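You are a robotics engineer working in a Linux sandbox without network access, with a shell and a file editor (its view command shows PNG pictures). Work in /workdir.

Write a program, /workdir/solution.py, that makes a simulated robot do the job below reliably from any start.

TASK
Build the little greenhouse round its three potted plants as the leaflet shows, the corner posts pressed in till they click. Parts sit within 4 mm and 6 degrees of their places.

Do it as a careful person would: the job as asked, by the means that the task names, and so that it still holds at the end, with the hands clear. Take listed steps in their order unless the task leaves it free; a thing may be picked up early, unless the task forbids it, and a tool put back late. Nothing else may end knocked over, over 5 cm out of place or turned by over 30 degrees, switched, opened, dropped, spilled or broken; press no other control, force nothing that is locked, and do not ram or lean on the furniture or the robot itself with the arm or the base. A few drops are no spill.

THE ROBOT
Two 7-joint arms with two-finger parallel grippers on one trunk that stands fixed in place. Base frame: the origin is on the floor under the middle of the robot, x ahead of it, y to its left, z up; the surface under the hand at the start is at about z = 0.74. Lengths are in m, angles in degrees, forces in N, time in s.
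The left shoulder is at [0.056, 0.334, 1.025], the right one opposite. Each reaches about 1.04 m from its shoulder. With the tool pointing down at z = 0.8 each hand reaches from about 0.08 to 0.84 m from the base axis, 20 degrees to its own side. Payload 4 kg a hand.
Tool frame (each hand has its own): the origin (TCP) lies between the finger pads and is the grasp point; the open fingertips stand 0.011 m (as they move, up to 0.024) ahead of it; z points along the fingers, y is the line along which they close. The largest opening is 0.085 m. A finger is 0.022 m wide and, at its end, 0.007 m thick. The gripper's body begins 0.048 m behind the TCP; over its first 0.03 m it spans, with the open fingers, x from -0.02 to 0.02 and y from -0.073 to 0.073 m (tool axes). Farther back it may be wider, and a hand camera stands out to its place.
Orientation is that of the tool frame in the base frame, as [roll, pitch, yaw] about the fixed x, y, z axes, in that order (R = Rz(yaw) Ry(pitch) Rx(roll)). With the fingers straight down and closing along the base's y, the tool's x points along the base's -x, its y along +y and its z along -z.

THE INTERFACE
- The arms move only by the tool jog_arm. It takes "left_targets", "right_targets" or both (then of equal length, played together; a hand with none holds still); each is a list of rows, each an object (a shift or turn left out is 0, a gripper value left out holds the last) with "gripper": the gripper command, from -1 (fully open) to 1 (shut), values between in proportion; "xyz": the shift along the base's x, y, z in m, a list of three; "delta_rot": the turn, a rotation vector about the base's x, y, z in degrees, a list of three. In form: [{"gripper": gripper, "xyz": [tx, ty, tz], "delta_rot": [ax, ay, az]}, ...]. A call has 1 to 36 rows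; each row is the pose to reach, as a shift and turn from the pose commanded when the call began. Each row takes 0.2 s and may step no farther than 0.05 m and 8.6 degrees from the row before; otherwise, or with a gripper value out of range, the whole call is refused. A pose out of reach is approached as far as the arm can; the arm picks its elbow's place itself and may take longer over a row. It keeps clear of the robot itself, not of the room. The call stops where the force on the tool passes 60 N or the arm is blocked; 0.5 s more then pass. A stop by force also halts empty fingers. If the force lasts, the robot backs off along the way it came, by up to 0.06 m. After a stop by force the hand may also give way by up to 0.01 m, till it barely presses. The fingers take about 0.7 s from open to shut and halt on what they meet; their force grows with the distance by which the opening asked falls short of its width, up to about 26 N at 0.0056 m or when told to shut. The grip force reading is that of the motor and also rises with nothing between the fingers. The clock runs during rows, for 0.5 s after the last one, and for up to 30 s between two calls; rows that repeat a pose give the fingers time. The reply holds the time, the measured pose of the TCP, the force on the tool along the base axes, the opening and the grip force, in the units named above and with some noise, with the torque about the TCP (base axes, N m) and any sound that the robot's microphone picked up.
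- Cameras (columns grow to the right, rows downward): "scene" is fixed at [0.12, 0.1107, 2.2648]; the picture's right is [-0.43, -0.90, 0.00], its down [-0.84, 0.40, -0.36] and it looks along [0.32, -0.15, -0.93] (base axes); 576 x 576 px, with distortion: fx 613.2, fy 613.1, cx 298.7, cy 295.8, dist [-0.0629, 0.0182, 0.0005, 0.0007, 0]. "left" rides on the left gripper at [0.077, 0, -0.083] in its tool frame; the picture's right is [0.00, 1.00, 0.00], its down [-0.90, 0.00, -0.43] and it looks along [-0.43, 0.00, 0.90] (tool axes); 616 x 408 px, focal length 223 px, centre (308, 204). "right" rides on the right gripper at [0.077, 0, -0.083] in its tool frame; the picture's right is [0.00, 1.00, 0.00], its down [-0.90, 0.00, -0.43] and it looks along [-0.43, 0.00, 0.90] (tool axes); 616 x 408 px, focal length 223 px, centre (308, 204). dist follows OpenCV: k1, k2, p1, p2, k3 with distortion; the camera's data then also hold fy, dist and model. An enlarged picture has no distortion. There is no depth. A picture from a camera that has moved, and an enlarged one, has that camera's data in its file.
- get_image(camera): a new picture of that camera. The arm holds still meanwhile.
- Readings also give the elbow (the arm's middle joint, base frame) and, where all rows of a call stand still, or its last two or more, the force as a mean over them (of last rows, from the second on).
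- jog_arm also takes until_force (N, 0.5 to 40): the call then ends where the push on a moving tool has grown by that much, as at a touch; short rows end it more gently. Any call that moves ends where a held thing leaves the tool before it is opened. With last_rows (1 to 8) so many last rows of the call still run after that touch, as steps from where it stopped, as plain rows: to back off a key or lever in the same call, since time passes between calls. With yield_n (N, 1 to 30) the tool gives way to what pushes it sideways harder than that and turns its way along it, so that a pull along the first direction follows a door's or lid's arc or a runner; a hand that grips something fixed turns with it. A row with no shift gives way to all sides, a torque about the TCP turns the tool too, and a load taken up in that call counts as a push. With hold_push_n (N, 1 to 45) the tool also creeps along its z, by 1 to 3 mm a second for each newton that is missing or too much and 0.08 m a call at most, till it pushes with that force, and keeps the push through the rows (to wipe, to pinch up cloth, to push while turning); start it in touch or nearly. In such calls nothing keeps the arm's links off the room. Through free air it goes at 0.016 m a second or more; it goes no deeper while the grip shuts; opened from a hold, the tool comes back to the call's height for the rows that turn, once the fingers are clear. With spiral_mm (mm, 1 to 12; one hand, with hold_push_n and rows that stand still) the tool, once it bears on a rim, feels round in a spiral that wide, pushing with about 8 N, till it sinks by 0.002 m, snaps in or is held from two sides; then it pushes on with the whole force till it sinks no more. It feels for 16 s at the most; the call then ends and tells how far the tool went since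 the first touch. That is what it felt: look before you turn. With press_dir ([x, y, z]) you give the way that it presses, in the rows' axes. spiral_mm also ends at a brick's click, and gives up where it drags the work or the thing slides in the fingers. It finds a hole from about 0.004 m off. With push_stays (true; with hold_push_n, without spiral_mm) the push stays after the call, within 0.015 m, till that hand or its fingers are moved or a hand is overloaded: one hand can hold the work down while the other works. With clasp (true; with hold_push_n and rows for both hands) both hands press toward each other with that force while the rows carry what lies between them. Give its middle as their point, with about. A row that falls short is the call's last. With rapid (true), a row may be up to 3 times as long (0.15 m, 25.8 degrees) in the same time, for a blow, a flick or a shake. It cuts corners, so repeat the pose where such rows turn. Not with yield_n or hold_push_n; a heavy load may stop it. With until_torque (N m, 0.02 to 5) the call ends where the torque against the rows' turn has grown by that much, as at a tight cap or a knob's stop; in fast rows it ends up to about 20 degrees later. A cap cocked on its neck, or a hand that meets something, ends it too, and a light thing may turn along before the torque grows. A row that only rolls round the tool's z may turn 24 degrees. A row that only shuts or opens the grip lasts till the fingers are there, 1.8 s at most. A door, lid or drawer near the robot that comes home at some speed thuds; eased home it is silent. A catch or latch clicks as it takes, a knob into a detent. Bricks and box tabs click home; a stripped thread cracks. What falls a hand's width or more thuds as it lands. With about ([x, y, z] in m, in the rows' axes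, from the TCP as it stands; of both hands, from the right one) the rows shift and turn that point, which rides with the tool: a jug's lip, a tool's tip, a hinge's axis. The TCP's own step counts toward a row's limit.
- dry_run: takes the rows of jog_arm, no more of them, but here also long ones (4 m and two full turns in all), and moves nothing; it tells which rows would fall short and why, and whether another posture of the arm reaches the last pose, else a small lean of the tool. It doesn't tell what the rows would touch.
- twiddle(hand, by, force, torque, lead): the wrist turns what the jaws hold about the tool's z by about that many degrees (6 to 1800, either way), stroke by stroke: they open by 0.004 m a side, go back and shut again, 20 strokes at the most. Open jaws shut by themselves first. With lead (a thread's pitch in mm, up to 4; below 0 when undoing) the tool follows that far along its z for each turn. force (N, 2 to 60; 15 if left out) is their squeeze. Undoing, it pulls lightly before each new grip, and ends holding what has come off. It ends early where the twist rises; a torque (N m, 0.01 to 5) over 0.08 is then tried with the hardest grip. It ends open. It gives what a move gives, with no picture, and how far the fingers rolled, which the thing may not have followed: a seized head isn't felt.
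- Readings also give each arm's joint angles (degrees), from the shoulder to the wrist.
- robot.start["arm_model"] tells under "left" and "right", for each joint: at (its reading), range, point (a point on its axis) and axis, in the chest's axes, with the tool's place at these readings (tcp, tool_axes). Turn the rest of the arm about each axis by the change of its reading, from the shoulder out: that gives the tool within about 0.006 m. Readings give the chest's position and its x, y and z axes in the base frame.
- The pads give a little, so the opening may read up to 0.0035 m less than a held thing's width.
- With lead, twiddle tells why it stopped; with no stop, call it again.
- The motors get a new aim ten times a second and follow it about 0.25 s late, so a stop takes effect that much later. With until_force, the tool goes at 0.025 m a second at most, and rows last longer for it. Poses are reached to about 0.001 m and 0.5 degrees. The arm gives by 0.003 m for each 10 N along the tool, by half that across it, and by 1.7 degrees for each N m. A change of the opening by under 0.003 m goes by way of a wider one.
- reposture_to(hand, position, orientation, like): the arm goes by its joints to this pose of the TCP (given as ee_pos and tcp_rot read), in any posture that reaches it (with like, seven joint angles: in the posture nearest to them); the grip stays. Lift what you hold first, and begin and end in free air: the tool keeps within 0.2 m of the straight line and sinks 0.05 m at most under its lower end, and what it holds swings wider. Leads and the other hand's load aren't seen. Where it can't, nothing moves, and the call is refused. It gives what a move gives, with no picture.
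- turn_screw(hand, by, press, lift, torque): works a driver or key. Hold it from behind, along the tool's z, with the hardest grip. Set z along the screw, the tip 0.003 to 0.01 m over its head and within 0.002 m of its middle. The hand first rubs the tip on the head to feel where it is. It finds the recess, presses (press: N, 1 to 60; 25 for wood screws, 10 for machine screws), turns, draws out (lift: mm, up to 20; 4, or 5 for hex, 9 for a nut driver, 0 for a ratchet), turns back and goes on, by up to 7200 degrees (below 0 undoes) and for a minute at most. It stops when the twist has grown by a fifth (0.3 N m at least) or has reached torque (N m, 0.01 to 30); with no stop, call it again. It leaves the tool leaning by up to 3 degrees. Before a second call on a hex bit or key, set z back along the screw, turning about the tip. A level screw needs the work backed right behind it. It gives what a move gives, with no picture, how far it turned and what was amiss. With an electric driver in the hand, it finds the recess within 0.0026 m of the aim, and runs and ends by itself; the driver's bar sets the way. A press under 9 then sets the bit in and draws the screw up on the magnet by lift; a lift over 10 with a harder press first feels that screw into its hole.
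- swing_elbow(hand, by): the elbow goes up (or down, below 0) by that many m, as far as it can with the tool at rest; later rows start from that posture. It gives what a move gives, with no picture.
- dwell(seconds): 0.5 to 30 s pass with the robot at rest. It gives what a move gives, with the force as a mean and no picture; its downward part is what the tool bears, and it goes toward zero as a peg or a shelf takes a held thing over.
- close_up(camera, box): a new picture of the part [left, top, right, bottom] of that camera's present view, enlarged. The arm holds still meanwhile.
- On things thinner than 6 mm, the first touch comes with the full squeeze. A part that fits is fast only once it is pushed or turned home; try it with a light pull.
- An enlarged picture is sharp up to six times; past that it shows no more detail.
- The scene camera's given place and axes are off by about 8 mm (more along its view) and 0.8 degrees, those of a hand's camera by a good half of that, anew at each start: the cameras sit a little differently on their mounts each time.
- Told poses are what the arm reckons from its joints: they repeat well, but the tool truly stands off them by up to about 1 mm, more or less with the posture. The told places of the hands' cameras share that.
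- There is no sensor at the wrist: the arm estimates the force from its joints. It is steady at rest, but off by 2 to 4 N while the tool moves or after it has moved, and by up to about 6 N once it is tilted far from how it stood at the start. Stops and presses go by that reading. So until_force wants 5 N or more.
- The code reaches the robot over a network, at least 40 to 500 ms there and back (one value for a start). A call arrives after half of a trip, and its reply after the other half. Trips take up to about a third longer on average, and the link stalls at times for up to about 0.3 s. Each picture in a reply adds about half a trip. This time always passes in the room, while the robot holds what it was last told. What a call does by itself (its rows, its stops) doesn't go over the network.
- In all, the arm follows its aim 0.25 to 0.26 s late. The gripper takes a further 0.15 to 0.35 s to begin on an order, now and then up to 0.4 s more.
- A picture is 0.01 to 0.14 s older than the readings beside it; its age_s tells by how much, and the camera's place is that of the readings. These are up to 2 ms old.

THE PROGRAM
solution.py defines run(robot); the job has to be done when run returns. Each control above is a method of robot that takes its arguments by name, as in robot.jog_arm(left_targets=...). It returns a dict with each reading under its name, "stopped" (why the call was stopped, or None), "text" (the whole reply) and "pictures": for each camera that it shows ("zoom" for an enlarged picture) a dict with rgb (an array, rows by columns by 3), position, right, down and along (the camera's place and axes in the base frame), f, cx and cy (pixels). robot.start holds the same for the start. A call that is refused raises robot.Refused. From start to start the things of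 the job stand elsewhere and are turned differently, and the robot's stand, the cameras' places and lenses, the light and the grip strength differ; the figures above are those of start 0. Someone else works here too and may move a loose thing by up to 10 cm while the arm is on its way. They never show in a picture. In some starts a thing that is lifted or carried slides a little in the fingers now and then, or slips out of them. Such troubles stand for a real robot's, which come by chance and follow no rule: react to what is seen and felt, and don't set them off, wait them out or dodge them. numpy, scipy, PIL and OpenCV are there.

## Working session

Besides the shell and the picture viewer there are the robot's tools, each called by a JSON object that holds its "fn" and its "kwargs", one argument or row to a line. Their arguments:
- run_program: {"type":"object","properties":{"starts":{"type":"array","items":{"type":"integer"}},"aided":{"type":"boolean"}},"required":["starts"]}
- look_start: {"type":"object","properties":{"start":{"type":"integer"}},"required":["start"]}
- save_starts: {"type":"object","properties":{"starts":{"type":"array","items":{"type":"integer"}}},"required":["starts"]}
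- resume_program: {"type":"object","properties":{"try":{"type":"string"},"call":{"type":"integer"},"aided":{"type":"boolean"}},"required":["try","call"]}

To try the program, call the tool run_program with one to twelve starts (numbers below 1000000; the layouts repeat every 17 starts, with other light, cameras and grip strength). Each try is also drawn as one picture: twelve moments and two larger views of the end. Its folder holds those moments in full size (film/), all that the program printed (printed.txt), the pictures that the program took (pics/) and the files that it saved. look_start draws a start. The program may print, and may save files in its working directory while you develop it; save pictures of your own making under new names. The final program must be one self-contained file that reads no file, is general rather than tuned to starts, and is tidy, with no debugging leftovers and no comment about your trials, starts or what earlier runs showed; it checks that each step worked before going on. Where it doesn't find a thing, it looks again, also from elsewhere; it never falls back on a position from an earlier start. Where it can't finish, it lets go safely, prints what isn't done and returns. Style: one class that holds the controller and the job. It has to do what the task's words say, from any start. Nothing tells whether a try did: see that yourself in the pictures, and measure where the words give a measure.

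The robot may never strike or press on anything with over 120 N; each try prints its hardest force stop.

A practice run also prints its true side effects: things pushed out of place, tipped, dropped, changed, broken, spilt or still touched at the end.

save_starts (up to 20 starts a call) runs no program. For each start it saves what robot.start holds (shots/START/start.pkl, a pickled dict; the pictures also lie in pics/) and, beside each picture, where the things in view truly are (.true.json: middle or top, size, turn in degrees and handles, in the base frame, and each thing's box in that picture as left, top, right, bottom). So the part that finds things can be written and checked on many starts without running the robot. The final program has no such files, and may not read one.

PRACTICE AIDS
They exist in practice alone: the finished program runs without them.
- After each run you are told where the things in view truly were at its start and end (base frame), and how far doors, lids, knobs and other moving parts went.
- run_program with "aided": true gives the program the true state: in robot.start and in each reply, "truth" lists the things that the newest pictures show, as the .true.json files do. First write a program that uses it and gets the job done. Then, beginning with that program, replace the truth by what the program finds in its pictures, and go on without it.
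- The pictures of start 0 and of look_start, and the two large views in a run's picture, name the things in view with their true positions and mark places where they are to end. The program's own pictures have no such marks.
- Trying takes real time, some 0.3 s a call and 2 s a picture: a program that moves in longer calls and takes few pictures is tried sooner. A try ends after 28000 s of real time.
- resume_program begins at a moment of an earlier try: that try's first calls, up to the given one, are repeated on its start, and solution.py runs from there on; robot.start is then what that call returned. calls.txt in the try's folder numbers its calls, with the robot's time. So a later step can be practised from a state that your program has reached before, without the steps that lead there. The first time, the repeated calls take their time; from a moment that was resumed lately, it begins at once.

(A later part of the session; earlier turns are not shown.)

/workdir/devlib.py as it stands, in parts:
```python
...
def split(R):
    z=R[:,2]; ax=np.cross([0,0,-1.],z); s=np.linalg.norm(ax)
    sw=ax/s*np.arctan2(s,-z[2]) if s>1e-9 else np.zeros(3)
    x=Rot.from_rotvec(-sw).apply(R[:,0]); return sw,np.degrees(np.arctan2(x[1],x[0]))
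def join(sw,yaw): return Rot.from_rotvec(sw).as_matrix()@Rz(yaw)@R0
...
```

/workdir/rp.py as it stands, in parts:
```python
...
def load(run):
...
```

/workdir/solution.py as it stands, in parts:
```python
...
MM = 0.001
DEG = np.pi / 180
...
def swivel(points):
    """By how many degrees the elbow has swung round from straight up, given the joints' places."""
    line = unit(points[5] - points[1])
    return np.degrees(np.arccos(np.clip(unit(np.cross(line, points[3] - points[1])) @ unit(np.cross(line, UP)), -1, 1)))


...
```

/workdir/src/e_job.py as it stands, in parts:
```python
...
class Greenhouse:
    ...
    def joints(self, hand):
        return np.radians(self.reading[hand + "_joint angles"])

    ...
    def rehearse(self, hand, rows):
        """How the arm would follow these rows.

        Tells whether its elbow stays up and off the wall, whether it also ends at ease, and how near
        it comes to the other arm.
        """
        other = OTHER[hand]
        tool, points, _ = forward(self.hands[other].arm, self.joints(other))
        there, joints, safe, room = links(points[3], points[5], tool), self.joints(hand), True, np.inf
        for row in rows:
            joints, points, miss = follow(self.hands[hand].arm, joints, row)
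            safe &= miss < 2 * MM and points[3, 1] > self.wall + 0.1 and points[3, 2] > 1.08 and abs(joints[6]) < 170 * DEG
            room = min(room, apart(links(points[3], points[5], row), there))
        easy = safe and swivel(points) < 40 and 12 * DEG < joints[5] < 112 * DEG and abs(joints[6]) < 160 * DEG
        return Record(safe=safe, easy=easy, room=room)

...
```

```bash
cd /workdir && cat src/c_vision.py src/d_arms.py; ls runs/014_start81 runs/014_start81/film
```

```text
# ---------------------------------------------------------------- pictures

AREA = ((0.30, 0.88), (-0.60, 0.64))    # where things are sought: the ranges of x and y
CELL, LAYER = 2.5 * MM, 4 * MM          # the grid on which they are sought


def ramp(values, low, high):
    return np.clip((values - low) / (high - low), 0, 1)


def colour_share(rgb, colour):
    """How surely (0 to 1) white-balanced pixels have a colour."""
    total = rgb.sum(axis=-1) + 12
    red, green, blue = (rgb[..., k] / total for k in range(3))
    if colour == "green":
        return ramp(green - red, 0.015, 0.06) * ramp(green - blue, 0.0, 0.03)
    if colour == "white":
        return ramp(red - blue, 0.125, 0.075) * ramp(green - red, 0.04, 0.015) * ramp(total, 140, 220)
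    if colour == "slate":
        return ramp(red - blue, 0.10, 0.05) * ramp(green - red, 0.05, 0.025) * ramp(total, 100, 160)
    if colour == "clay":
        return ramp(red - 2 * green + blue, 0.07, 0.14) * ramp(red - green, 0.10, 0.16)
    return np.ones_like(total)


def project(view, points):
    local = carry(inverse(view.camera), points)
    return local[..., :2] / np.maximum(local[..., 2:], 0.01) * view.focal + view.centre


def in_picture(view, pixels, margin=3):
    height, width = view.image.shape[:2]
    return ((pixels > margin) & (pixels < (width - 1 - margin, height - 1 - margin))).all(axis=-1)


def sample(image, pixels):
    pixels = pixels.astype(np.float32)
    return cv2.remap(image, pixels[..., 0], pixels[..., 1], cv2.INTER_LINEAR, borderMode=cv2.BORDER_REPLICATE)


def hidden(view, points, blockers):
    """Which points the camera's own gripper or one of the blockers (body, pose) hides."""
    result = np.zeros(len(points), bool)
    for body, place in [view.gripper] + list(blockers):
        back = inverse(place)
        result |= hides(body, carry(back, points), carry(back, view.camera[:3, 3]))
    return result


def edges_in_view(shape, place, view, blockers):
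    """The model's visible edge points: pixel, normal (into the part), and how a nudge moves them."""
    eye = carry(inverse(place), view.camera[:3, 3])
    sight = unit(eye - shape.points)
    one, other = np.sum(shape.one * sight, axis=1), np.sum(shape.other * sight, axis=1)
    outline = (one * other < 0) & ~shape.hole
    wanted = np.where(shape.hole, one > 0.2, outline | ((one > 0) & (other > 0) & ~shape.rounded))
    wanted &= np.abs(np.sum(shape.tangents * sight, axis=1)) < 0.99
    wanted &= in_picture(view, project(view, carry(place, shape.points)))
    index = np.flatnonzero(wanted)
    outward = unit(shape.one[index] + shape.other[index])
    lifted = shape.points[index] + 0.15 * MM * outward + 0.3 * MM * sight[index]
    seen = ~hides(shape.body, lifted, eye) & ~hidden(view, carry(place, lifted), blockers)
    index, outward = index[seen], outward[seen]
    points = shape.points[index]
    pixels = project(view, carry(place, points))
    along = unit(project(view, carry(place, points + 1e-5 * shape.tangents[index])) - pixels)
    normals = np.c_[-along[:, 1], along[:, 0]]
    slope = np.stack([np.sum((project(view, carry(place, points + 1e-5 * axis)) - pixels) * normals, axis=1)
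                      for axis in np.eye(3)], axis=1) / 1e-5
    outward = np.where(shape.hole[index, None], shape.other[index], outward)
    sign = np.where(np.sum(slope * outward, axis=1) > 0, -1, 1)[:, None]
    normals, slope = normals * sign, slope * sign
    beyond = points + 0.6 * MM * outward
    free = (outline[index] & ~hides(shape.body, beyond, beyond - 0.3 * sight[index])) | shape.hole[index]
    return Record(points=points, pixels=pixels, normals=normals, outline=free, colour=shape.colour[index],
                  jacobian=np.c_[slope, np.cross(points, slope)])


def edge_profiles(view, edges, reach):
    """Edge strength across each edge point, at half-pixel steps from -reach to reach pixels."""
    steps = np.arange(-2 * reach - 4, 2 * reach + 5) / 2
    line = edges.pixels[:, None] + edges.normals[:, None] * steps[None, :, None]
    along = edges.normals[:, None, ::-1] * (1, -1)
    rgb = sum(sample(view.image, line + k * along) for k in (-1.2, 0, 1.2)) / 3
    level = rgb[:, 4:-4].mean(axis=2) + 40
    contrast = np.linalg.norm(rgb[:, 5:-3] - rgb[:, 3:-5], axis=2) / level
    share = np.empty(rgb.shape[:2])
    for colour in np.unique(edges.colour):
        share[edges.colour == colour] = colour_share(rgb[edges.colour == colour], colour)
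    inside, outside = np.maximum(share[:, 7:-1], share[:, 8:]), share[:, :-8]
    inside = np.maximum(inside, view.lenience)
    fitting = np.where(edges.outline[:, None], inside * (1 - 0.5 * outside),
                       0.6 * np.minimum(inside, np.maximum(outside, view.lenience)))
    return contrast, fitting


def search_pose(shape, place, views, sigma, blockers):
    """The nudge, within about 2.5 sigma, that puts the most model edges on picture edges."""
    tables = []
    for view in views:
        edges = edges_in_view(shape, place, view, blockers)
        if len(edges.points):
            reach = int(np.clip(2.5 * np.percentile(np.linalg.norm(edges.jacobian * sigma, axis=1), 90), 4, 70))
            contrast, fitting = edge_profiles(view, edges, reach)
            peak = contrast / np.maximum(maximum_filter1d(contrast, 7, axis=1), 1e-6)
            strength = np.pad(contrast / (contrast + 0.05) * peak ** 2 * fitting, ((0, 0), (1, 1)))
            stride = 1 + len(edges.points) // 300
            tables.append((edges.jacobian[::stride].astype(np.float32), strength[::stride], reach))
    if not tables:
        return place
    random = np.random.default_rng(0)
    best, scale = np.zeros((1, 6)), 1.2
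    while True:
        trials = best[random.integers(len(best), size=1500)] + random.normal(size=(1500, 6)) * sigma * scale
        trials = np.vstack([best, trials]).astype(np.float32)
        score, widest = -0.5 * np.sum((trials / sigma) ** 2, axis=1), 0
        for jacobian, strength, reach in tables:
            width = reach * scale / 8
            widest = max(widest, width)
            blurred = maximum_filter1d(strength, 2 * int(2 * width) + 1, axis=1)
            blurred = cv2.GaussianBlur(blurred, (0, 0), sigmaX=max(width, 0.7), sigmaY=1e-3)
            column = np.clip((2 * (trials @ jacobian.T + reach) + 1.5).astype(np.int32), 0, strength.shape[1] - 1)
            score += blurred.ravel()[column + np.arange(len(strength)) * strength.shape[1]].sum(axis=1)
        best = trials[np.argsort(-score)[:30]]
        if widest < 0.2:
            return nudge(place, best[0].astype(float))
        scale *= 0.55


def match_edges(shape, place, view, blockers, reach):
    """The visible edge points with the offset (pixels) and weight of the nearest fitting picture edge."""
    edges = edges_in_view(shape, place, view, blockers)
    if not len(edges.points):
        edges.offset = edges.weight = np.zeros(0)
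        return edges
    contrast, fitting = edge_profiles(view, edges, reach)
    steps = np.arange(-2 * reach + 1, 2 * reach) / 2
    before, middle, after = contrast[:, :-2], contrast[:, 1:-1], contrast[:, 2:]
    strength = middle / (middle + 0.05) * fitting[:, 1:-1] * ((middle >= before) & (middle > after) & (middle > 0.02))
    pick = np.arange(len(middle)), np.argmax(strength * np.exp(-(steps / reach) ** 2), axis=1)
    bend = np.minimum(before[pick] - 2 * middle[pick] + after[pick], -1e-6)
    edges.offset = steps[pick[1]] + np.clip(0.25 * (before[pick] - after[pick]) / bend, -0.25, 0.25)
    edges.weight = strength[pick]
    return edges


def fit_pose(shape, guess, views, sigma, blockers=()):
    """Fits a model to pictures. Gives its pose, the share of its outline found, and how all its edges agree.

    Among several pictures each may shift a little, since the cameras' told poses do not quite agree.
    """
    place = search_pose(shape, guess, views, sigma, blockers)
    prior = np.r_[sigma, np.repeat([view.focal * (2e-3 if len(views) > 1 else 1e-6) for view in views], 2)]
    shifts = np.zeros((len(views), 2))
    for reach in (5, 4, 3, 2, 2):
        matches = [match_edges(shape, place, Record(**{**vars(view), "centre": view.centre + moved}), blockers, reach)
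                   for view, moved in zip(views, shifts)]
        jacobian, found, weight, outline, points = (np.concatenate([getattr(m, key) for m in matches])
                                                    for key in ("jacobian", "offset", "weight", "outline", "points"))
        jacobian = np.c_[jacobian, block_diag(*[m.normals for m in matches])]
        step, drift = np.zeros(len(prior)), np.r_[offset(guess, place), shifts.ravel()]
        for _ in range(4):
            trust = weight / (1 + ((found - jacobian @ step) / (0.3 * reach)) ** 2) ** 2
            information = jacobian.T @ (jacobian * trust[:, None]) + np.diag(prior ** -2.0)
            step = np.linalg.solve(information, jacobian.T @ (trust * found) - drift / prior ** 2)
        place, shifts = nudge(place, step[:6]), shifts + step[6:].reshape(-1, 2)
    miss = np.abs(found - jacobian @ step)
    hit = ((miss < 1.2) & (weight > 0.1))[outline]
    facing, ahead = unit(jacobian[outline, :3]) ** 2, points[outline, :2] > 0
    sides = np.c_[facing[:, :2] * ahead, facing[:, :2] * ~ahead, facing[:, 2]]
    weakest = ((hit @ sides + 2) / (sides.sum(axis=0) + 3)).min()
    return Record(pose=place, quality=min(hit.sum() / max(len(hit), 20), 0.15 + 1.2 * weakest),
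                  agreement=weight @ np.exp(-miss ** 2) / max(len(miss), 20), matches=matches)


def cover(view, shape, place):
    """Marks the pixels that a model takes up as no longer clear."""
    for corners in shape.solids:
        outline = cv2.convexHull(np.rint(project(view, carry(place, corners))).astype(np.int32))
        cv2.fillConvexPoly(view.clear, outline, 0)


def colour_maps(views, colour):
    """Each view with a picture of two layers: its share of a colour, and where it is clear."""
    return [(view, np.dstack([colour_share(view.image, colour) * view.clear, view.clear]).astype(np.float32))
            for view in views]


def colour_at(maps, points):
    """The mean share of the colour at these points."""
    total = sum(sample(image, pixels[None])[0] * in_picture(view, pixels)[:, None]
                for view, image in maps for pixels in [project(view, points)])
    return np.mean(total[:, 0] / np.maximum(total[:, 1], 1))


def colour_layer(maps, corner, rows, columns):
    """The share of the colour on a level grid that begins at the corner; rows go along x."""
    total = 0
    for view, image in maps:
        lens = np.r_[np.c_[view.focal * np.eye(2), view.centre], [UP]]
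        plane = lens @ inverse(view.camera)[:3] @ np.c_[(0, CELL, 0, 0), (CELL, 0, 0, 0), (*corner, 1)]
        total = total + cv2.warpPerspective(image, plane, (columns, rows), flags=cv2.INTER_LINEAR | cv2.WARP_INVERSE_MAP)
    return cv2.GaussianBlur(total[..., 0] / np.maximum(total[..., 1], 1), (0, 0), 0.7)


def probes(shape, resting):
    """Points in a model's solids, and points just beside them as seen from above."""
    random = np.random.default_rng(0)
    cloud = shape.points[random.integers(len(shape.points), size=4000)] + random.normal(size=(4000, 3)) * 4 * MM
    depth, up = distance(shape.solid, cloud), resting[2, :3]
    beside = ~hides(shape.solid, cloud - up, cloud + up)

    def scattered(points, count=40):
        chosen = [points[0]]
        gaps = np.full(len(points), np.inf)
        while len(chosen) < count:
            gaps = np.minimum(gaps, np.linalg.norm(points - chosen[-1], axis=1))
            chosen.append(points[gaps.argmax()])
        return np.array(chosen)
    return (scattered(cloud[(depth < -0.9 * MM) & (depth > -3 * MM)]),
            scattered(cloud[beside & (depth > 6 * MM) & (depth < 9 * MM)]))


def propose(shape, rests, maps, count):
    """The poses where a colour best fills the model and not its rim. rests holds (pose, yaws) pairs."""
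    margin = int(0.16 / CELL)
    xs, ys = (np.arange(low - margin * CELL, high + margin * CELL, CELL) for low, high in AREA)
    rows, columns = len(xs) - 2 * margin, len(ys) - 2 * margin
    layers, proposals = {}, []

    def layer(level):
        if level not in layers:
            layers[level] = colour_layer(maps, (xs[0], ys[0], level * LAYER), len(xs), len(ys))
        return layers[level]

    for resting, yaws in rests:
        best, best_yaw = np.full((rows, columns), -np.inf, np.float32), np.zeros((rows, columns))
        inside, outside = probes(shape, resting)
        for yaw in yaws:
            score = np.zeros((rows, columns), np.float32)
            for points, add in ((inside, np.add), (outside, np.subtract)):
                cells = np.rint(carry(turn("z", yaw) @ resting, points) / (CELL, CELL, LAYER)).astype(int)
                for i, j, level in cells + (margin, margin, 0):
                    add(score, layer(level)[i:i + rows, j:j + columns], out=score)
            best_yaw[score > best] = yaw
            np.maximum(best, score, out=best)
        peaks = np.argwhere(best == cv2.dilate(best, np.ones((11, 11))))
        for i, j in peaks[np.argsort(-best[tuple(peaks.T)])[:count]]:
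            place = shift(xs[i + margin], ys[j + margin]) @ turn("z", best_yaw[i, j]) @ resting
            proposals.append((best[i, j] / len(inside), place))
    least = max(0.08, 0.3 * max(score for score, _ in proposals))
    return [place for score, place in proposals if score > least]

# ---------------------------------------------------------------- arms

DOWN = pose(rotation=np.diag([1.0, -1.0, -1.0]))    # fingers down, camera on the far side


def upright_tool(position, yaw=0.0, lean=0.0):
    """A tool pose; with lean above 0 the fingers point toward the camera's side."""
    return pose(position) @ turn("z", yaw) @ DOWN @ turn("y", lean)


def swing_and_yaw(tool):
    """Splits an orientation into a yaw about the vertical and the swing away from it."""
    axis = np.cross(-UP, tool[:3, 2])
    swing = unit(axis) * np.arctan2(np.linalg.norm(axis), -tool[2, 2])
    return swing, heading(pose(rotation=spin(-swing)) @ tool)


def path(start, end, stride, yaw=None):
    """Poses from start to end, a row apart. The hand never rolls through camera-toward-the-robot."""
    (swing, start_yaw), (end_swing, end_yaw) = swing_and_yaw(start), swing_and_yaw(end)
    if yaw is not None:
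        start_yaw += 360 * round((yaw - start_yaw) / 360)
    if abs((end_yaw - start_yaw + 180) % 360 - 180) < 30 and yaw is None:
        end_yaw = start_yaw + (end_yaw - start_yaw + 180) % 360 - 180
    angle = np.linalg.norm(end_swing - swing) / DEG + abs(end_yaw - start_yaw)
    count = 1 + int(np.linalg.norm(end[:3, 3] - start[:3, 3]) / stride + angle / 8.4)    # the last joint may need both
    return [pose(start[:3, 3] + (end - start)[:3, 3] * t, spin(swing + (end_swing - swing) * t))
            @ turn("z", start_yaw + (end_yaw - start_yaw) * t) @ DOWN for t in np.arange(1, count + 1) / count]


def make_arm(start, hand):
    model, chest = start["arm_model"][hand], pose(start["chest position"], np.array(start["chest axes"]).T)
    points = carry(chest, model["point"])
    tool = chest @ pose(model["tcp"], Rotation.from_matrix(np.array(model["tool_axes"]).T).as_matrix())
    return Record(at=np.radians(model["at"]), limits=np.radians(model["range"]), points=points, tool=tool,
                  axes=unit(np.array(model["axis"]) @ chest[:3, :3].T), way=np.sign(model["axis"][0][2]),
                  lengths=np.linalg.norm(np.diff([points[1], points[3], points[5], tool[:3, 3]], axis=0), axis=1))


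def forward(arm, joints):
    """The tool's pose, the joints' places and the Jacobian at these joint angles."""
    chain, points, axes = pose(), [], []
    for point, axis, angle in zip(arm.points, arm.axes, joints - arm.at):
        points.append(carry(chain, point))
        axes.append(chain[:3, :3] @ axis)
        rotation = spin(axis * angle)
        chain = chain @ pose(point - rotation @ point, rotation)
    tool, points, axes = chain @ arm.tool, np.array(points), np.array(axes)
    return tool, points, np.vstack([np.cross(axes, tool[:3, 3] - points).T, axes.T])


def follow(arm, joints, target):
    """The joints after a jog to a near pose (least joint motion), the joints' places, and the miss."""
    for _ in range(4):
        tool, points, jacobian = forward(arm, joints)
        error = np.r_[(target - tool)[:3, 3], rotvec(target[:3, :3] @ tool[:3, :3].T)]
        joints = joints + jacobian.T @ np.linalg.solve(jacobian @ jacobian.T + 1e-4 * np.eye(6), error)
        joints = np.clip(joints, *arm.limits.T)
    return joints, points, np.linalg.norm(error * (1, 1, 1, 0.1, 0.1, 0.1))


def swivel(points):
    """By how many degrees the elbow has swung round from straight up, given the joints' places."""
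    line = unit(points[5] - points[1])
    return np.degrees(np.arccos(np.clip(unit(np.cross(line, points[3] - points[1])) @ unit(np.cross(line, UP)), -1, 1)))


def links(elbow, wrist, tool):
    """Points along the forearm and the hand, and in the hand's camera."""
    return np.vstack([np.linspace(elbow, wrist, 4), np.linspace(wrist, tool[:3, 3], 5), carry(tool, (0.06, 0, -0.1))])


def apart(first, second):
    return np.linalg.norm(first[:, None] - second, axis=2).min()


def elbow_up(arm, tool):
    """Joint angles (degrees) that reach a pose with the elbow straight up, and the elbow's and wrist's places."""
    upper, lower, hand = arm.lengths
    wrist = tool[:3, 3] - hand * tool[:3, 2]
    line = wrist - arm.points[1]
    span = np.clip(np.linalg.norm(line), upper - lower + MM, upper + lower - 1e-6)
    azimuth = np.arctan2(line[1], line[0])
    rise = np.arctan2(line[2], np.hypot(*line[:2])) + np.arccos((upper ** 2 + span ** 2 - lower ** 2) / (2 * upper * span))
    bend = np.pi - np.arccos((upper ** 2 + lower ** 2 - span ** 2) / (2 * upper * lower))
    forearm = spin(UP * azimuth) @ (np.cos(rise - bend), 0, np.sin(rise - bend))
    elbow_axis, wrist_axis = spin(UP * azimuth)[:, 1], unit(np.cross(forearm, tool[:3, 2]))

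    def angle(first, second, about):
        return np.arctan2(np.cross(first, second) @ about, first @ second)
    return np.degrees([arm.way * azimuth, np.pi / 2 - rise, 0, bend, -arm.way * angle(elbow_axis, wrist_axis, forearm),
                       angle(forearm, tool[:3, 2], wrist_axis),
                       -arm.way * angle(wrist_axis, -tool[:3, 1], tool[:3, 2])]), wrist - lower * forearm, wrist


def strain(arm, tool):
    """How awkward a pose is for the arm: 0 when easy, above about 10 when out of the question."""
    joints, elbow, wrist = elbow_up(arm, tool)
    stretch = np.linalg.norm(wrist - arm.points[1]) - arm.lengths[:2].sum()
    excess = np.array([(stretch + 0.035) / 0.008, (joints[3] - 130) / 3.5, (abs(joints[4]) - 90) / 20,
                       (24 - joints[5]) / 6, (joints[5] - 100) / 4, (abs(joints[6]) - 135) / 9,
                       (arm.wall + 0.13 - wrist[1]) / 0.012, (0.26 - apart(links(elbow, wrist, tool), arm.other)) / 0.015])
    return np.sum(np.maximum(excess, 0) ** 2)


runs/014_start81:
calls.txt
cases.pkl
dev.txt
film
film.png
log.pkl
pics
printed.txt
solution.py

runs/014_start81/film:
00_0s.png
01_28s.png
02_51s.png
03_79s.png
04_111s.png
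05_155s.png
06_213s.png
07_270s.png
08_334s.png
09_414s.png
10_513s.png
11_633s.png
```

View /workdir/runs/014_start81/film.png

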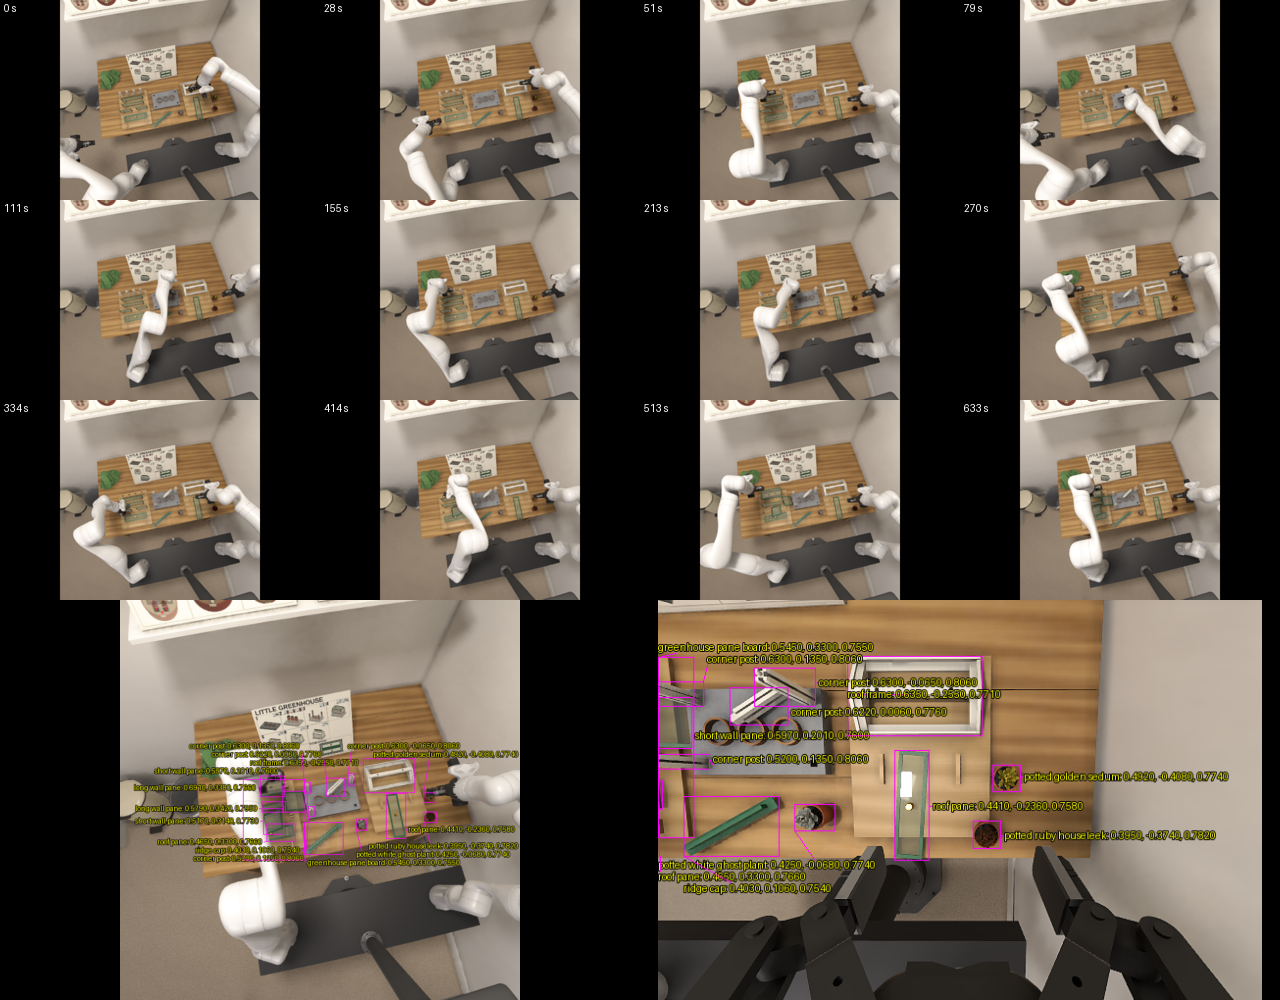

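```bash
cd /workdir && cat > t29.py <<'E'
import glob,re,pickle,numpy as np
for d in sorted(glob.glob('runs/00[5-9]_*')+glob.glob('runs/01*')):
    try: L=open(d+'/dev.txt').read().splitlines()
    except: continue
    cur=None; out=[]; n=0
    for l in L:
        m=re.match(r'#\d+ t=\d+ (.*): (left|right) cost',l)
        if m: cur=m.group(1); first=True; n+=1
        m=re.match(r'\s+aim #\d+ n\d q [\d.]+ step \[([^\]]*)\]',l)
        if m:
            v=[float(x) for x in m.group(1).split()]
            if v[2]<-3.5: out.append(f'{n}:{cur.split()[-1] if "roof" not in cur else cur.split()[-2]+cur.split()[-1]} {v[2]:.0f}')
        m=re.match(r'\s+#\d+ t=([\d.]+).*stopped in row (\d+).*left the tool',l)
        if m: out.append(f'{n}:{cur} OUT row {m.group(2)} t={m.group(1)}')
    if out: print(d[5:],n,out)
E
python3 t29.py
```

```text
010_start0 15 ['7:post -4', '9:pane -14', '14:roofpane -6']
010_start11 16 ['5:post -4', '6:post -4', '6:post -26', '7:post -4', '8:pane -5', '16:cap -8']
010_start12 14 ['9:pane -19', '10:pane -10', '11:pane -14', '13:pane -15']
010_start13 19 ['10:far wall pane OUT row 14 t=495.1', '14:pane -20', '14:pane -16', '19:cap -5']
010_start2 16 ['6:post -19', '8:post -18', '9:pane -15', '9:pane -20', '9:pane -20']
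010_start6 21 ['10:pane -10', '11:pane -9', '14:pane -5', '19:roofpane -23', '20:roofpane -4']
010_start7 17 ['13:pane -10']
010_start8 16 ['2:plant -14', '3:sedum -13', '4:post -4', '11:pane -25', '13:roofframe -4']
010_start9 16 ['6:post -4', '7:post -6', '8:pane -14', '11:pane -10']
011_start50 15 ['3:sedum -13']
012_start36 17 ['12:near wall pane OUT row 7 t=531.5', '15:roofpane -4']
012_start41 15 ['7:post -4']
012_start45 16 ['13:roofframe -4']
013_start43 15 ['10:pane -4']
013_start61 14 ['4:sedum -14', '9:right wall pane OUT row 8 t=446.5']
013_start62 17 ['8:post -9']
013_start64 15 ['4:post -6', '9:pane -4', '10:pane -6', '10:pane -4', '12:roofframe -6']
013_start66 16 ['11:pane -10']
014_start68 8 ['1:post -4']
014_start73 8 ['1:post -4', '4:post -4']
014_start81 8 ['1:post -6', '3:near right post OUT row 19 t=239.5']
```

```bash
cd /workdir && cat t15.py; python3 t15.py runs/014_start81 296 328 | cut -c1-220
```

```text
from cs import *
run=sys.argv[1]; start,log=pickle.load(open(f'runs/{run}/log.pkl','rb'))[:2]
for n in range(int(sys.argv[2]),int(sys.argv[3])+1):
    name,k,r=log[n-1]
    if name=='close_up': continue
    h='left' if 'left_targets' in k or k.get('hand')=='left' else 'right'
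    T=k.get(h+'_targets',[])
    print(n,h,len(T),r['time_s'],np.round(r[h+'_ee_pos'],3),np.round(r[h+'_tcp_rot']),'gap',r[h+'_finger_gap'],'q',np.round(r[h+'_joint angles']),'elb',np.round(r[h+'_elbow'],2),(r['stopped'] or '')[:70])Traceback (most recent call last):
  File "/workdir/t15.py", line 2, in <module>
    run=sys.argv[1]; start,log=pickle.load(open(f'runs/{run}/log.pkl','rb'))[:2]
                                           ~~~~^^^^^^^^^^^^^^^^^^^^^^^^^^^^
FileNotFoundError: [Errno 2] No such file or directory: 'runs/runs/014_start81/log.pkl'
```

```bash
cd /workdir && sed -i 's/    if name==.close_up.: continue/    if name=="close_up": continue\n    if isinstance(r,str): print(n,name,k,r); continue/' t15.py && python3 t15.py 014_start81 296 328 | cut -c1-260; cat cs.py; cat rep.py
```

```text
297 right 7 530.4 [ 0.46  -0.209  1.049] [-180.  -20.   -0.] gap 0.0853 q [ 60.   2.  40. 108.   7.  52. -24.] elb [ 0.08 -0.32  1.44] 
298 right 1 531.7 [ 0.46  -0.209  1.049] [-180.  -20.   -0.] gap 0.0853 q [ 60.   2.  40. 108.   7.  52. -24.] elb [ 0.08 -0.32  1.44] 
300 right 1 533.7 [ 0.46  -0.209  1.049] [-180.  -20.   -0.] gap 0.0853 q [ 60.   2.  40. 108.   7.  52. -24.] elb [ 0.08 -0.32  1.44] 
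302 left 17 538.9 [0.607 0.31  0.924] [179. -12.  90.] gap 0.0196 q [ 164.  -44.  138.   77.   41.   75. -122.] elb [0.34 0.39 1.33] 
303 left 1 540.2 [0.607 0.31  0.925] [179. -12.  90.] gap 0.0196 q [ 164.  -44.  138.   77.   41.   75. -122.] elb [0.34 0.39 1.33] 
305 left 3 542.6 [0.576 0.318 0.89 ] [178. -13.  90.] gap 0.0196 q [ 162.  -42.  138.   88.   44.   67. -127.] elb [0.33 0.4  1.34] 
306 left 14 546.4 [0.578 0.332 0.826] [178. -13.  90.] gap 0.0196 q [ 161.  -48.  138.   92.   50.   61. -132.] elb [0.36 0.42 1.31] 
307 left 1 547.6 [0.578 0.332 0.827] [178. -13.  90.] gap 0.0196 q [ 161.  -48.  138.   92.   50.   61. -132.] elb [0.36 0.42 1.31] 
309 left 1 549.7 [0.578 0.33  0.827] [178. -13.  90.] gap 0.0196 q [ 161.  -48.  138.   92.   50.   61. -132.] elb [0.36 0.42 1.31] 
310 left 1 551.5 [0.579 0.33  0.827] [178. -12.  90.] gap 0.0028 q [ 161.  -48.  138.   92.   50.   61. -132.] elb [0.36 0.42 1.31] 
311 left 6 553.7 [0.579 0.331 0.856] [178. -12.  90.] gap 0.0028 q [ 160.  -46.  136.   90.   48.   64. -130.] elb [0.35 0.42 1.32] 
312 left 10 556.9 [0.5   0.183 1.068] [180.  -5.  90.] gap 0.0028 q [ 167.  -30.  125.   76.   28.   90. -130.] elb [0.26 0.36 1.39] 
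313 reposture_to {'hand': 'left', 'position': [0.5, 0.1829138589102739, 1.0682710303339473], 'like': [21.756784489344724, 23.220657336684393, 0.0, 73.11464530703505, 4.654051922615099, 85.54442879778392, -112.28892904321138], 'orientation': [180.0, -4.99999999
314 left 7 559.4 [0.512 0.105 1.032] [-180.   -8.   90.] gap 0.0028 q [ 175.  -51.   98.   70.   54.  104. -154.] elb [0.38 0.34 1.3 ] 
315 left 3 561.8 [0.501 0.218 1.073] [-180.   -5.   90.] gap 0.0028 q [ 154.  -43.   93.   77.   46.  101. -143.] elb [0.32 0.44 1.34] 
316 reposture_to {'hand': 'left', 'position': [0.5, 0.21775022356809487, 1.073152017127198], 'like': [17.7800613745888, 21.48836885020142, 0.0, 74.83913507422183, 4.772898983166537, 85.23258540026039, -108.40079745479925], 'orientation': [180.0, -5.00000000000
317 left 10 565.4 [0.579 0.331 0.866] [178. -13.  90.] gap 0.0028 q [ 149.  -60.  106.   90.   69.   85. -144.] elb [0.38 0.5  1.24] 
318 left 17 570.7 [0.577 0.33  0.827] [177. -12.  90.] gap 0.008 q [ 150.  -63.  108.   93.   72.   81. -146.] elb [0.39 0.51 1.22] 
319 left 3 572.7 [0.578 0.33  0.827] [177. -12.  91.] gap 0.0028 q [ 149.  -63.  108.   93.   72.   81. -146.] elb [0.39 0.51 1.22] 
320 left 7 574.5 [0.578 0.33  0.827] [177. -12.  90.] gap 0.0028 q [ 150.  -63.  108.   93.   72.   81. -146.] elb [0.39 0.51 1.22] stopped in row 3 (left hand): the force on the tool changed by as much
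321 left 2 576.2 [0.577 0.33  0.827] [178. -13.  90.] gap 0.0127 q [ 150.  -63.  109.   92.   72.   81. -146.] elb [0.39 0.51 1.22] 
322 left 6 578.4 [0.577 0.33  0.887] [178. -12.  90.] gap 0.0127 q [ 149.  -58.  105.   89.   67.   86. -142.] elb [0.37 0.5  1.25] 
323 left 6 580.6 [0.574 0.315 0.955] [178. -13.  90.] gap 0.0127 q [ 150.  -53.  102.   83.   62.   92. -138.] elb [0.36 0.48 1.28] 
324 left 16 584.8 [0.499 0.209 0.996] [-180.   -5.   -0.] gap 0.0127 q [150. -58.  77.  94.  62.  97. -70.] elb [0.37 0.5  1.25] 
325 left 0 592.2 [0.5   0.208 0.997] [-180.   -5.    0.] gap 0.0127 q [ 17.  19.   1.  92.   2.  64. -17.] elb [0.2  0.29 1.42] 
326 left 6 595.2 [0.434 0.103 1.052] [180. -28.   0.] gap 0.0848 q [ 40.   4.  -5. 108.  26.  50. -58.] elb [0.09 0.31 1.44] 
327 left 1 596.5 [0.434 0.103 1.053] [180. -28.   0.] gap 0.0848 q [ 40.   4.  -5. 108.  26.  50. -58.] elb [0.09 0.31 1.44] 
# replay of recorded measure cases
import os; os.environ['OMP_NUM_THREADS']=os.environ['OPENBLAS_NUM_THREADS']='1'
from rp import *
cv2.setNumThreads(1)
def load2(run):
    d=f'/workdir/runs/{run}'; start,log=pickle.load(open(d+'/log.pkl','rb'))[:2]
    g=Greenhouse(Record(start=start)); files=sorted(glob.glob(d+'/pics/*_zoom.png'),key=lambda f:int(f.split('/')[-1].split('_')[0])); V={}
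    for i,(n,k,r) in enumerate(log):
        if not isinstance(r,dict): continue
        if n=='close_up':
            f=files.pop(0); h=k['camera']; P=r['pictures']['zoom']; tool=g.tool(h)
            V[i+1]=Record(hand=h,tool=tool,gap=g.gap(h),focal=P['f'],centre=np.array([P['cx'],P['cy']]),call=i+1,file=f,lenience=0,truth=r.get('truth'))
        elif 'left_ee_pos' in r: g.reading=r
    return g,V,pickle.load(open(d+'/cases.pkl','rb')),log
def setup(g,V,c):
    for h,(m,gain) in c['mounts'].items(): g.hands[h].mount,g.hands[h].gain=m,gain
    g.parts=[Record(kind=k,pose=T,placed=p,plant=None) for k,T,p in c['others']]; g.base=g.parts[0]; g.table=g.base.pose[2,3]-.022
    part=Record(kind=c['kind'],pose=c['guess'],placed=False,plant=None); g.parts.append(part); views=[]
    for n in c['calls']:
        v=Record(**vars(V[n])); v.rgb=cv2.imread(v.file)[:,:,::-1].copy(); v.gripper=(bulk(gripper_solids(v.gap)[:7]),v.tool); views.append(g.develop(v))
    return part,views
def mid(g,kind): c=g.shapes[kind].corners; return (c.min(0)+c.max(0))/2
def truth(g,kind,T,view):
    L=view.truth or []
    if isinstance(L,dict): L=[t for x in L.values() for t in x]
    m=carry(T,mid(g,kind))
    return min([t for t in L if KIND.get(t['name'])==kind],key=lambda t:np.linalg.norm(m-t['centre']),default=None)
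def err(g,kind,T,view):
    t=truth(g,kind,T,view)
    return (carry(T,mid(g,kind))-t['centre'])*1000 if t else np.full(3,np.nan)
def crop(im,v,pts,k,w=300,h=400):
    px=project(v,pts); m=np.clip((px.min(0)+px.max(0))/2*k,(w/2,h/2),(616*k-w/2,408*k-h/2)).astype(int)
    return im[m[1]-h//2:m[1]+h//2,m[0]-w//2:m[0]+w//2]
# compact report of dev.txt files: only what is unusual
import sys,re,glob,numpy as np
def arr(s): return np.array([float(x) for x in s.split()])
for d in sorted(x for a in sys.argv[1:] for x in glob.glob('runs/'+a)):
    print('==',d[5:],open(d+'/dev.txt').read().split('\n')[-2]); head=None; rp=0
    for l in open(d+'/dev.txt'):
        l=re.sub(' +',' ',l.rstrip()); odd=False
        if re.match(r'#\d+ t=\d+ [\w ]+: ',l): head=l; odd='STAGE' in l
        elif 'survey' in l: continue
        elif 'reposture_to []' in l: rp+=1
        elif re.match(r' (take|aim|inspect|watch)',l):
            m=re.search(r'q ([\d.]+) step \[(.*?)\]',l); e=re.search(r'err \[(.*?)\] yaw (\S+) tilt (\S+)/(\S+)',l)
            st=arr(m[2]); odd=float(m[1])<.5 or np.abs(st[:3]).max()>3 or np.abs(st[3:]).max()>2.5
            if e: odd|=np.abs(arr(e[1])*[1,1,.45]).max()>2.4 or abs(float(e[2]))>1.5 or abs(float(e[3])-float(e[4]))>2
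            l=l.split(" track")[0]+(" qs"+l.split(" qs")[1] if " qs" in l else "")
        elif l.startswith(' site'): odd=float(l.split()[2])<.5
        elif l.startswith(' rest'): odd=np.abs(arr(re.search(r'\[(.*?)\]',l)[1])*[1,1,.66]).max()>2 or 'FAILED' in l
        elif 'jog_arm' in l:
            x=re.sub(r'"stopped in row \d+ \(\w+ hand\): the force on the tool changed.*?got"','',l); x=re.sub(r"'hardest press[^']*'|'stops so far: \d+'",'',x).replace("'heard: snap'",'').split('jog_arm')[1].strip(' [],')
            odd=bool(x); l=l[:230]
        elif not l.startswith('real'): odd=True
        if odd:
            if head: print(head)
            if l!=head: print(l)
            head=None
    print('   repostures',rp)
```

```bash
cd /workdir && cat > t30.py <<'E'
import glob,pickle,sys,numpy as np
for d in sorted(x for a in sys.argv[1:] for x in glob.glob('runs/'+a)):
    start,log=pickle.load(open(d+'/log.pkl','rb'))[:2]
    o=[]
    for h in('left','right'):
        Q=np.array([r[h+'_joint angles'] for n,k,r in log if isinstance(r,dict) and h+'_joint angles' in r])
        o.append(' '.join(f'{Q[:,j].min():4.0f}..{Q[:,j].max():4.0f}' for j in(0,1,2)))
    print(d[5:],' | '.join(o),'rep',sum(n=='reposture_to' for n,k,r in log),'ref',sum(isinstance(r,str) for n,k,r in log))
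print(start['arm_model']['left']['range'])
E
python3 t30.py '013*' '014*'
```

```text
013_start42  -73..  59   -9..  73  -55..  48 |  -38..  86   -5..  70  -39..  43 rep 2 ref 0
013_start43  -57..  67   -8..  62  -77..  78 |  -52..  61   -5..  60  -49..  56 rep 4 ref 0
013_start51  -39..  64   -8..  70  -84..  95 |  -34..  78   -5..  73  -46..  51 rep 2 ref 0
013_start52  -51..  64   -9..  64  -38..  78 |  -48..  60   -4..  63  -49..  51 rep 3 ref 0
013_start53  -75..  71  -10..  60  -58..  61 |  -52..  69   -5..  63  -64..  59 rep 4 ref 0
013_start55  -52..  63   -9..  66  -52..  92 |  -45..  58   -5..  61  -35..  49 rep 4 ref 0
013_start61  -85.. 158  -47..  69  -75.. 134 |    3..  72   -6..  61  -14..  63 rep 6 ref 0
013_start62  -96.. 133  -34..  57  -73.. 106 |  -51..  90   -5..  67  -61..  46 rep 5 ref 0
013_start63  -46..  64  -10..  73  -45..  60 |  -28..  84   -4..  72  -38..  41 rep 3 ref 0
013_start64  -90..  99  -22..  61  -78.. 123 |  -66..  71   -5..  61  -93..  54 rep 4 ref 0
013_start66  -69..  58  -10..  67  -72..  57 |  -21..  81   -5..  73  -37..  47 rep 3 ref 0
013_start67  -59..  51  -11..  66  -79..  74 |  -14..  80   -5..  74  -26..  42 rep 4 ref 0
014_start68  -41..  97  -18..  62  -53..  59 |  -13..  59   -6..  58  -23..  44 rep 3 ref 0
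014_start69  -27.. 134  -34..  60  -37.. 116 |  -10..  62   -5..  60  -15..  56 rep 4 ref 0
014_start70  -32.. 167  -51..  57  -26.. 136 |  -11..  67   -6..  55  -19..  54 rep 4 ref 0
014_start71  -53..  70  -15..  58  -60..  48 |   -1..  76  -10..  61  -26..  59 rep 1 ref 0
014_start73  -58..  72  -17..  55  -76..  67 |    4..  74   -6..  58  -15..  55 rep 2 ref 0
014_start81  -52.. 175  -63..  57  -47.. 138 |  -13..  66   -7..  61  -31..  49 rep 5 ref 2
[[-175.0, 175.0], [-126.0, 126.0], [-175.0, 175.0], [2.0, 145.0], [-175.0, 175.0], [-117.0, 117.0], [-175.0, 175.0]]
```

```bash
cd /workdir && python3 - <<'E'
import re
s=open('src/e_job.py').read()
s=s.replace('''            safe &= miss < 2 * MM and points[3, 1] > self.wall + 0.1 and points[3, 2] > 1.08 and abs(joints[6]) < 170 * DEG
''','''            safe &= miss < 2 * MM and points[3, 1] > self.wall + 0.1 and points[3, 2] > 1.08 and abs(joints).max() < 170 * DEG
''')
s=s.replace('''        easy = safe and swivel(points) < 40 and 12 * DEG < joints[5] < 112 * DEG and abs(joints[6]) < 160 * DEG
        return Record(safe=safe, easy=easy, room=room)''','''        shoulder, *_, bend, roll = joints / DEG
        easy = safe and swivel(points) < 40 and abs(shoulder) < 105 and 12 < bend < 112 and abs(roll) < 160
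        return Record(safe=safe, easy=easy, room=room)''')
open('src/e_job.py','w').write(s)
E
cat rp.py | head -30; ./build.sh; cat build.sh; python3 -c "import ast;ast.parse(open('solution.py').read())"
```

```text
# replay helpers (dev only)
import glob,pickle,time,json,sys,re
exec(''.join(open(f).read() for f in sorted(glob.glob('/workdir/src/*.py'))))
np.set_printoptions(precision=3,suppress=True,linewidth=200)
KIND={'potted ruby houseleek':'pot','potted white ghost plant':'pot','potted golden sedum':'pot','long wall pane':'long pane','short wall pane':'short pane','roof frame':'frame','roof pane':'roof pane','ridge cap':'cap','corner post':'post','slate base':'base'}
def load(run):
    d=f'/workdir/runs/{run}'; start,log=pickle.load(open(d+'/log.pkl','rb'))[:2]
    g=Greenhouse(Record(start=start)); files=sorted(glob.glob(d+'/pics/*_zoom.png')); views=[]; truth=[]
    for i,(n,k,r) in enumerate(log):
        if not isinstance(r,dict): continue
        truth+=[r.get('truth') or []]
        if n=='close_up':
            f=files.pop(0); h=k['camera']
            if h=='scene': continue
            P=r['pictures']['zoom']; tool=g.tool(h)
            views.append(Record(hand=h,tool=tool,gap=g.gap(h),focal=P['f'],centre=np.array([P['cx'],P['cy']]),rgb=cv2.imread(f)[:,:,::-1].copy(),call=i+1,file=f,lenience=0,truth=r.get('truth'),gripper=(bulk(gripper_solids(g.gap(h))[:7]),tool)))
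        elif 'left_ee_pos' in r: g.reading=r
    return g,[g.develop(v) for v in views],log
def things(start,log):
    """first sighting of every thing"""
    out=[]
    for T in [start.get('truth') or []]+[r.get('truth') or [] for n,k,r in log if isinstance(r,dict)]:
        if isinstance(T,dict): T=[t for x in T.values() for t in x]
        for t in T:
            if t['name'] in KIND and not any(o['name']==t['name'] and np.linalg.norm(np.subtract(o['centre'],t['centre']))<.01 for o in out): out.append(t)
    return out
def draw(v,items,blockers=(),k=2):
    im=cv2.resize(np.clip(v.image,0,255).astype('u1')[:,:,::-1].copy(),None,fx=k,fy=k)
    for sh,T in items:
        m=match_edges(sh,T,v,blockers,2)
#!/bin/bash
cd /workdir; if [ "$1" = final ]; then cat src/*.py > solution.py; else cat src/*.py ${1:-devtail.py} > solution.py; fi
python3 -c "import ast;ast.parse(open('solution.py').read())"
```

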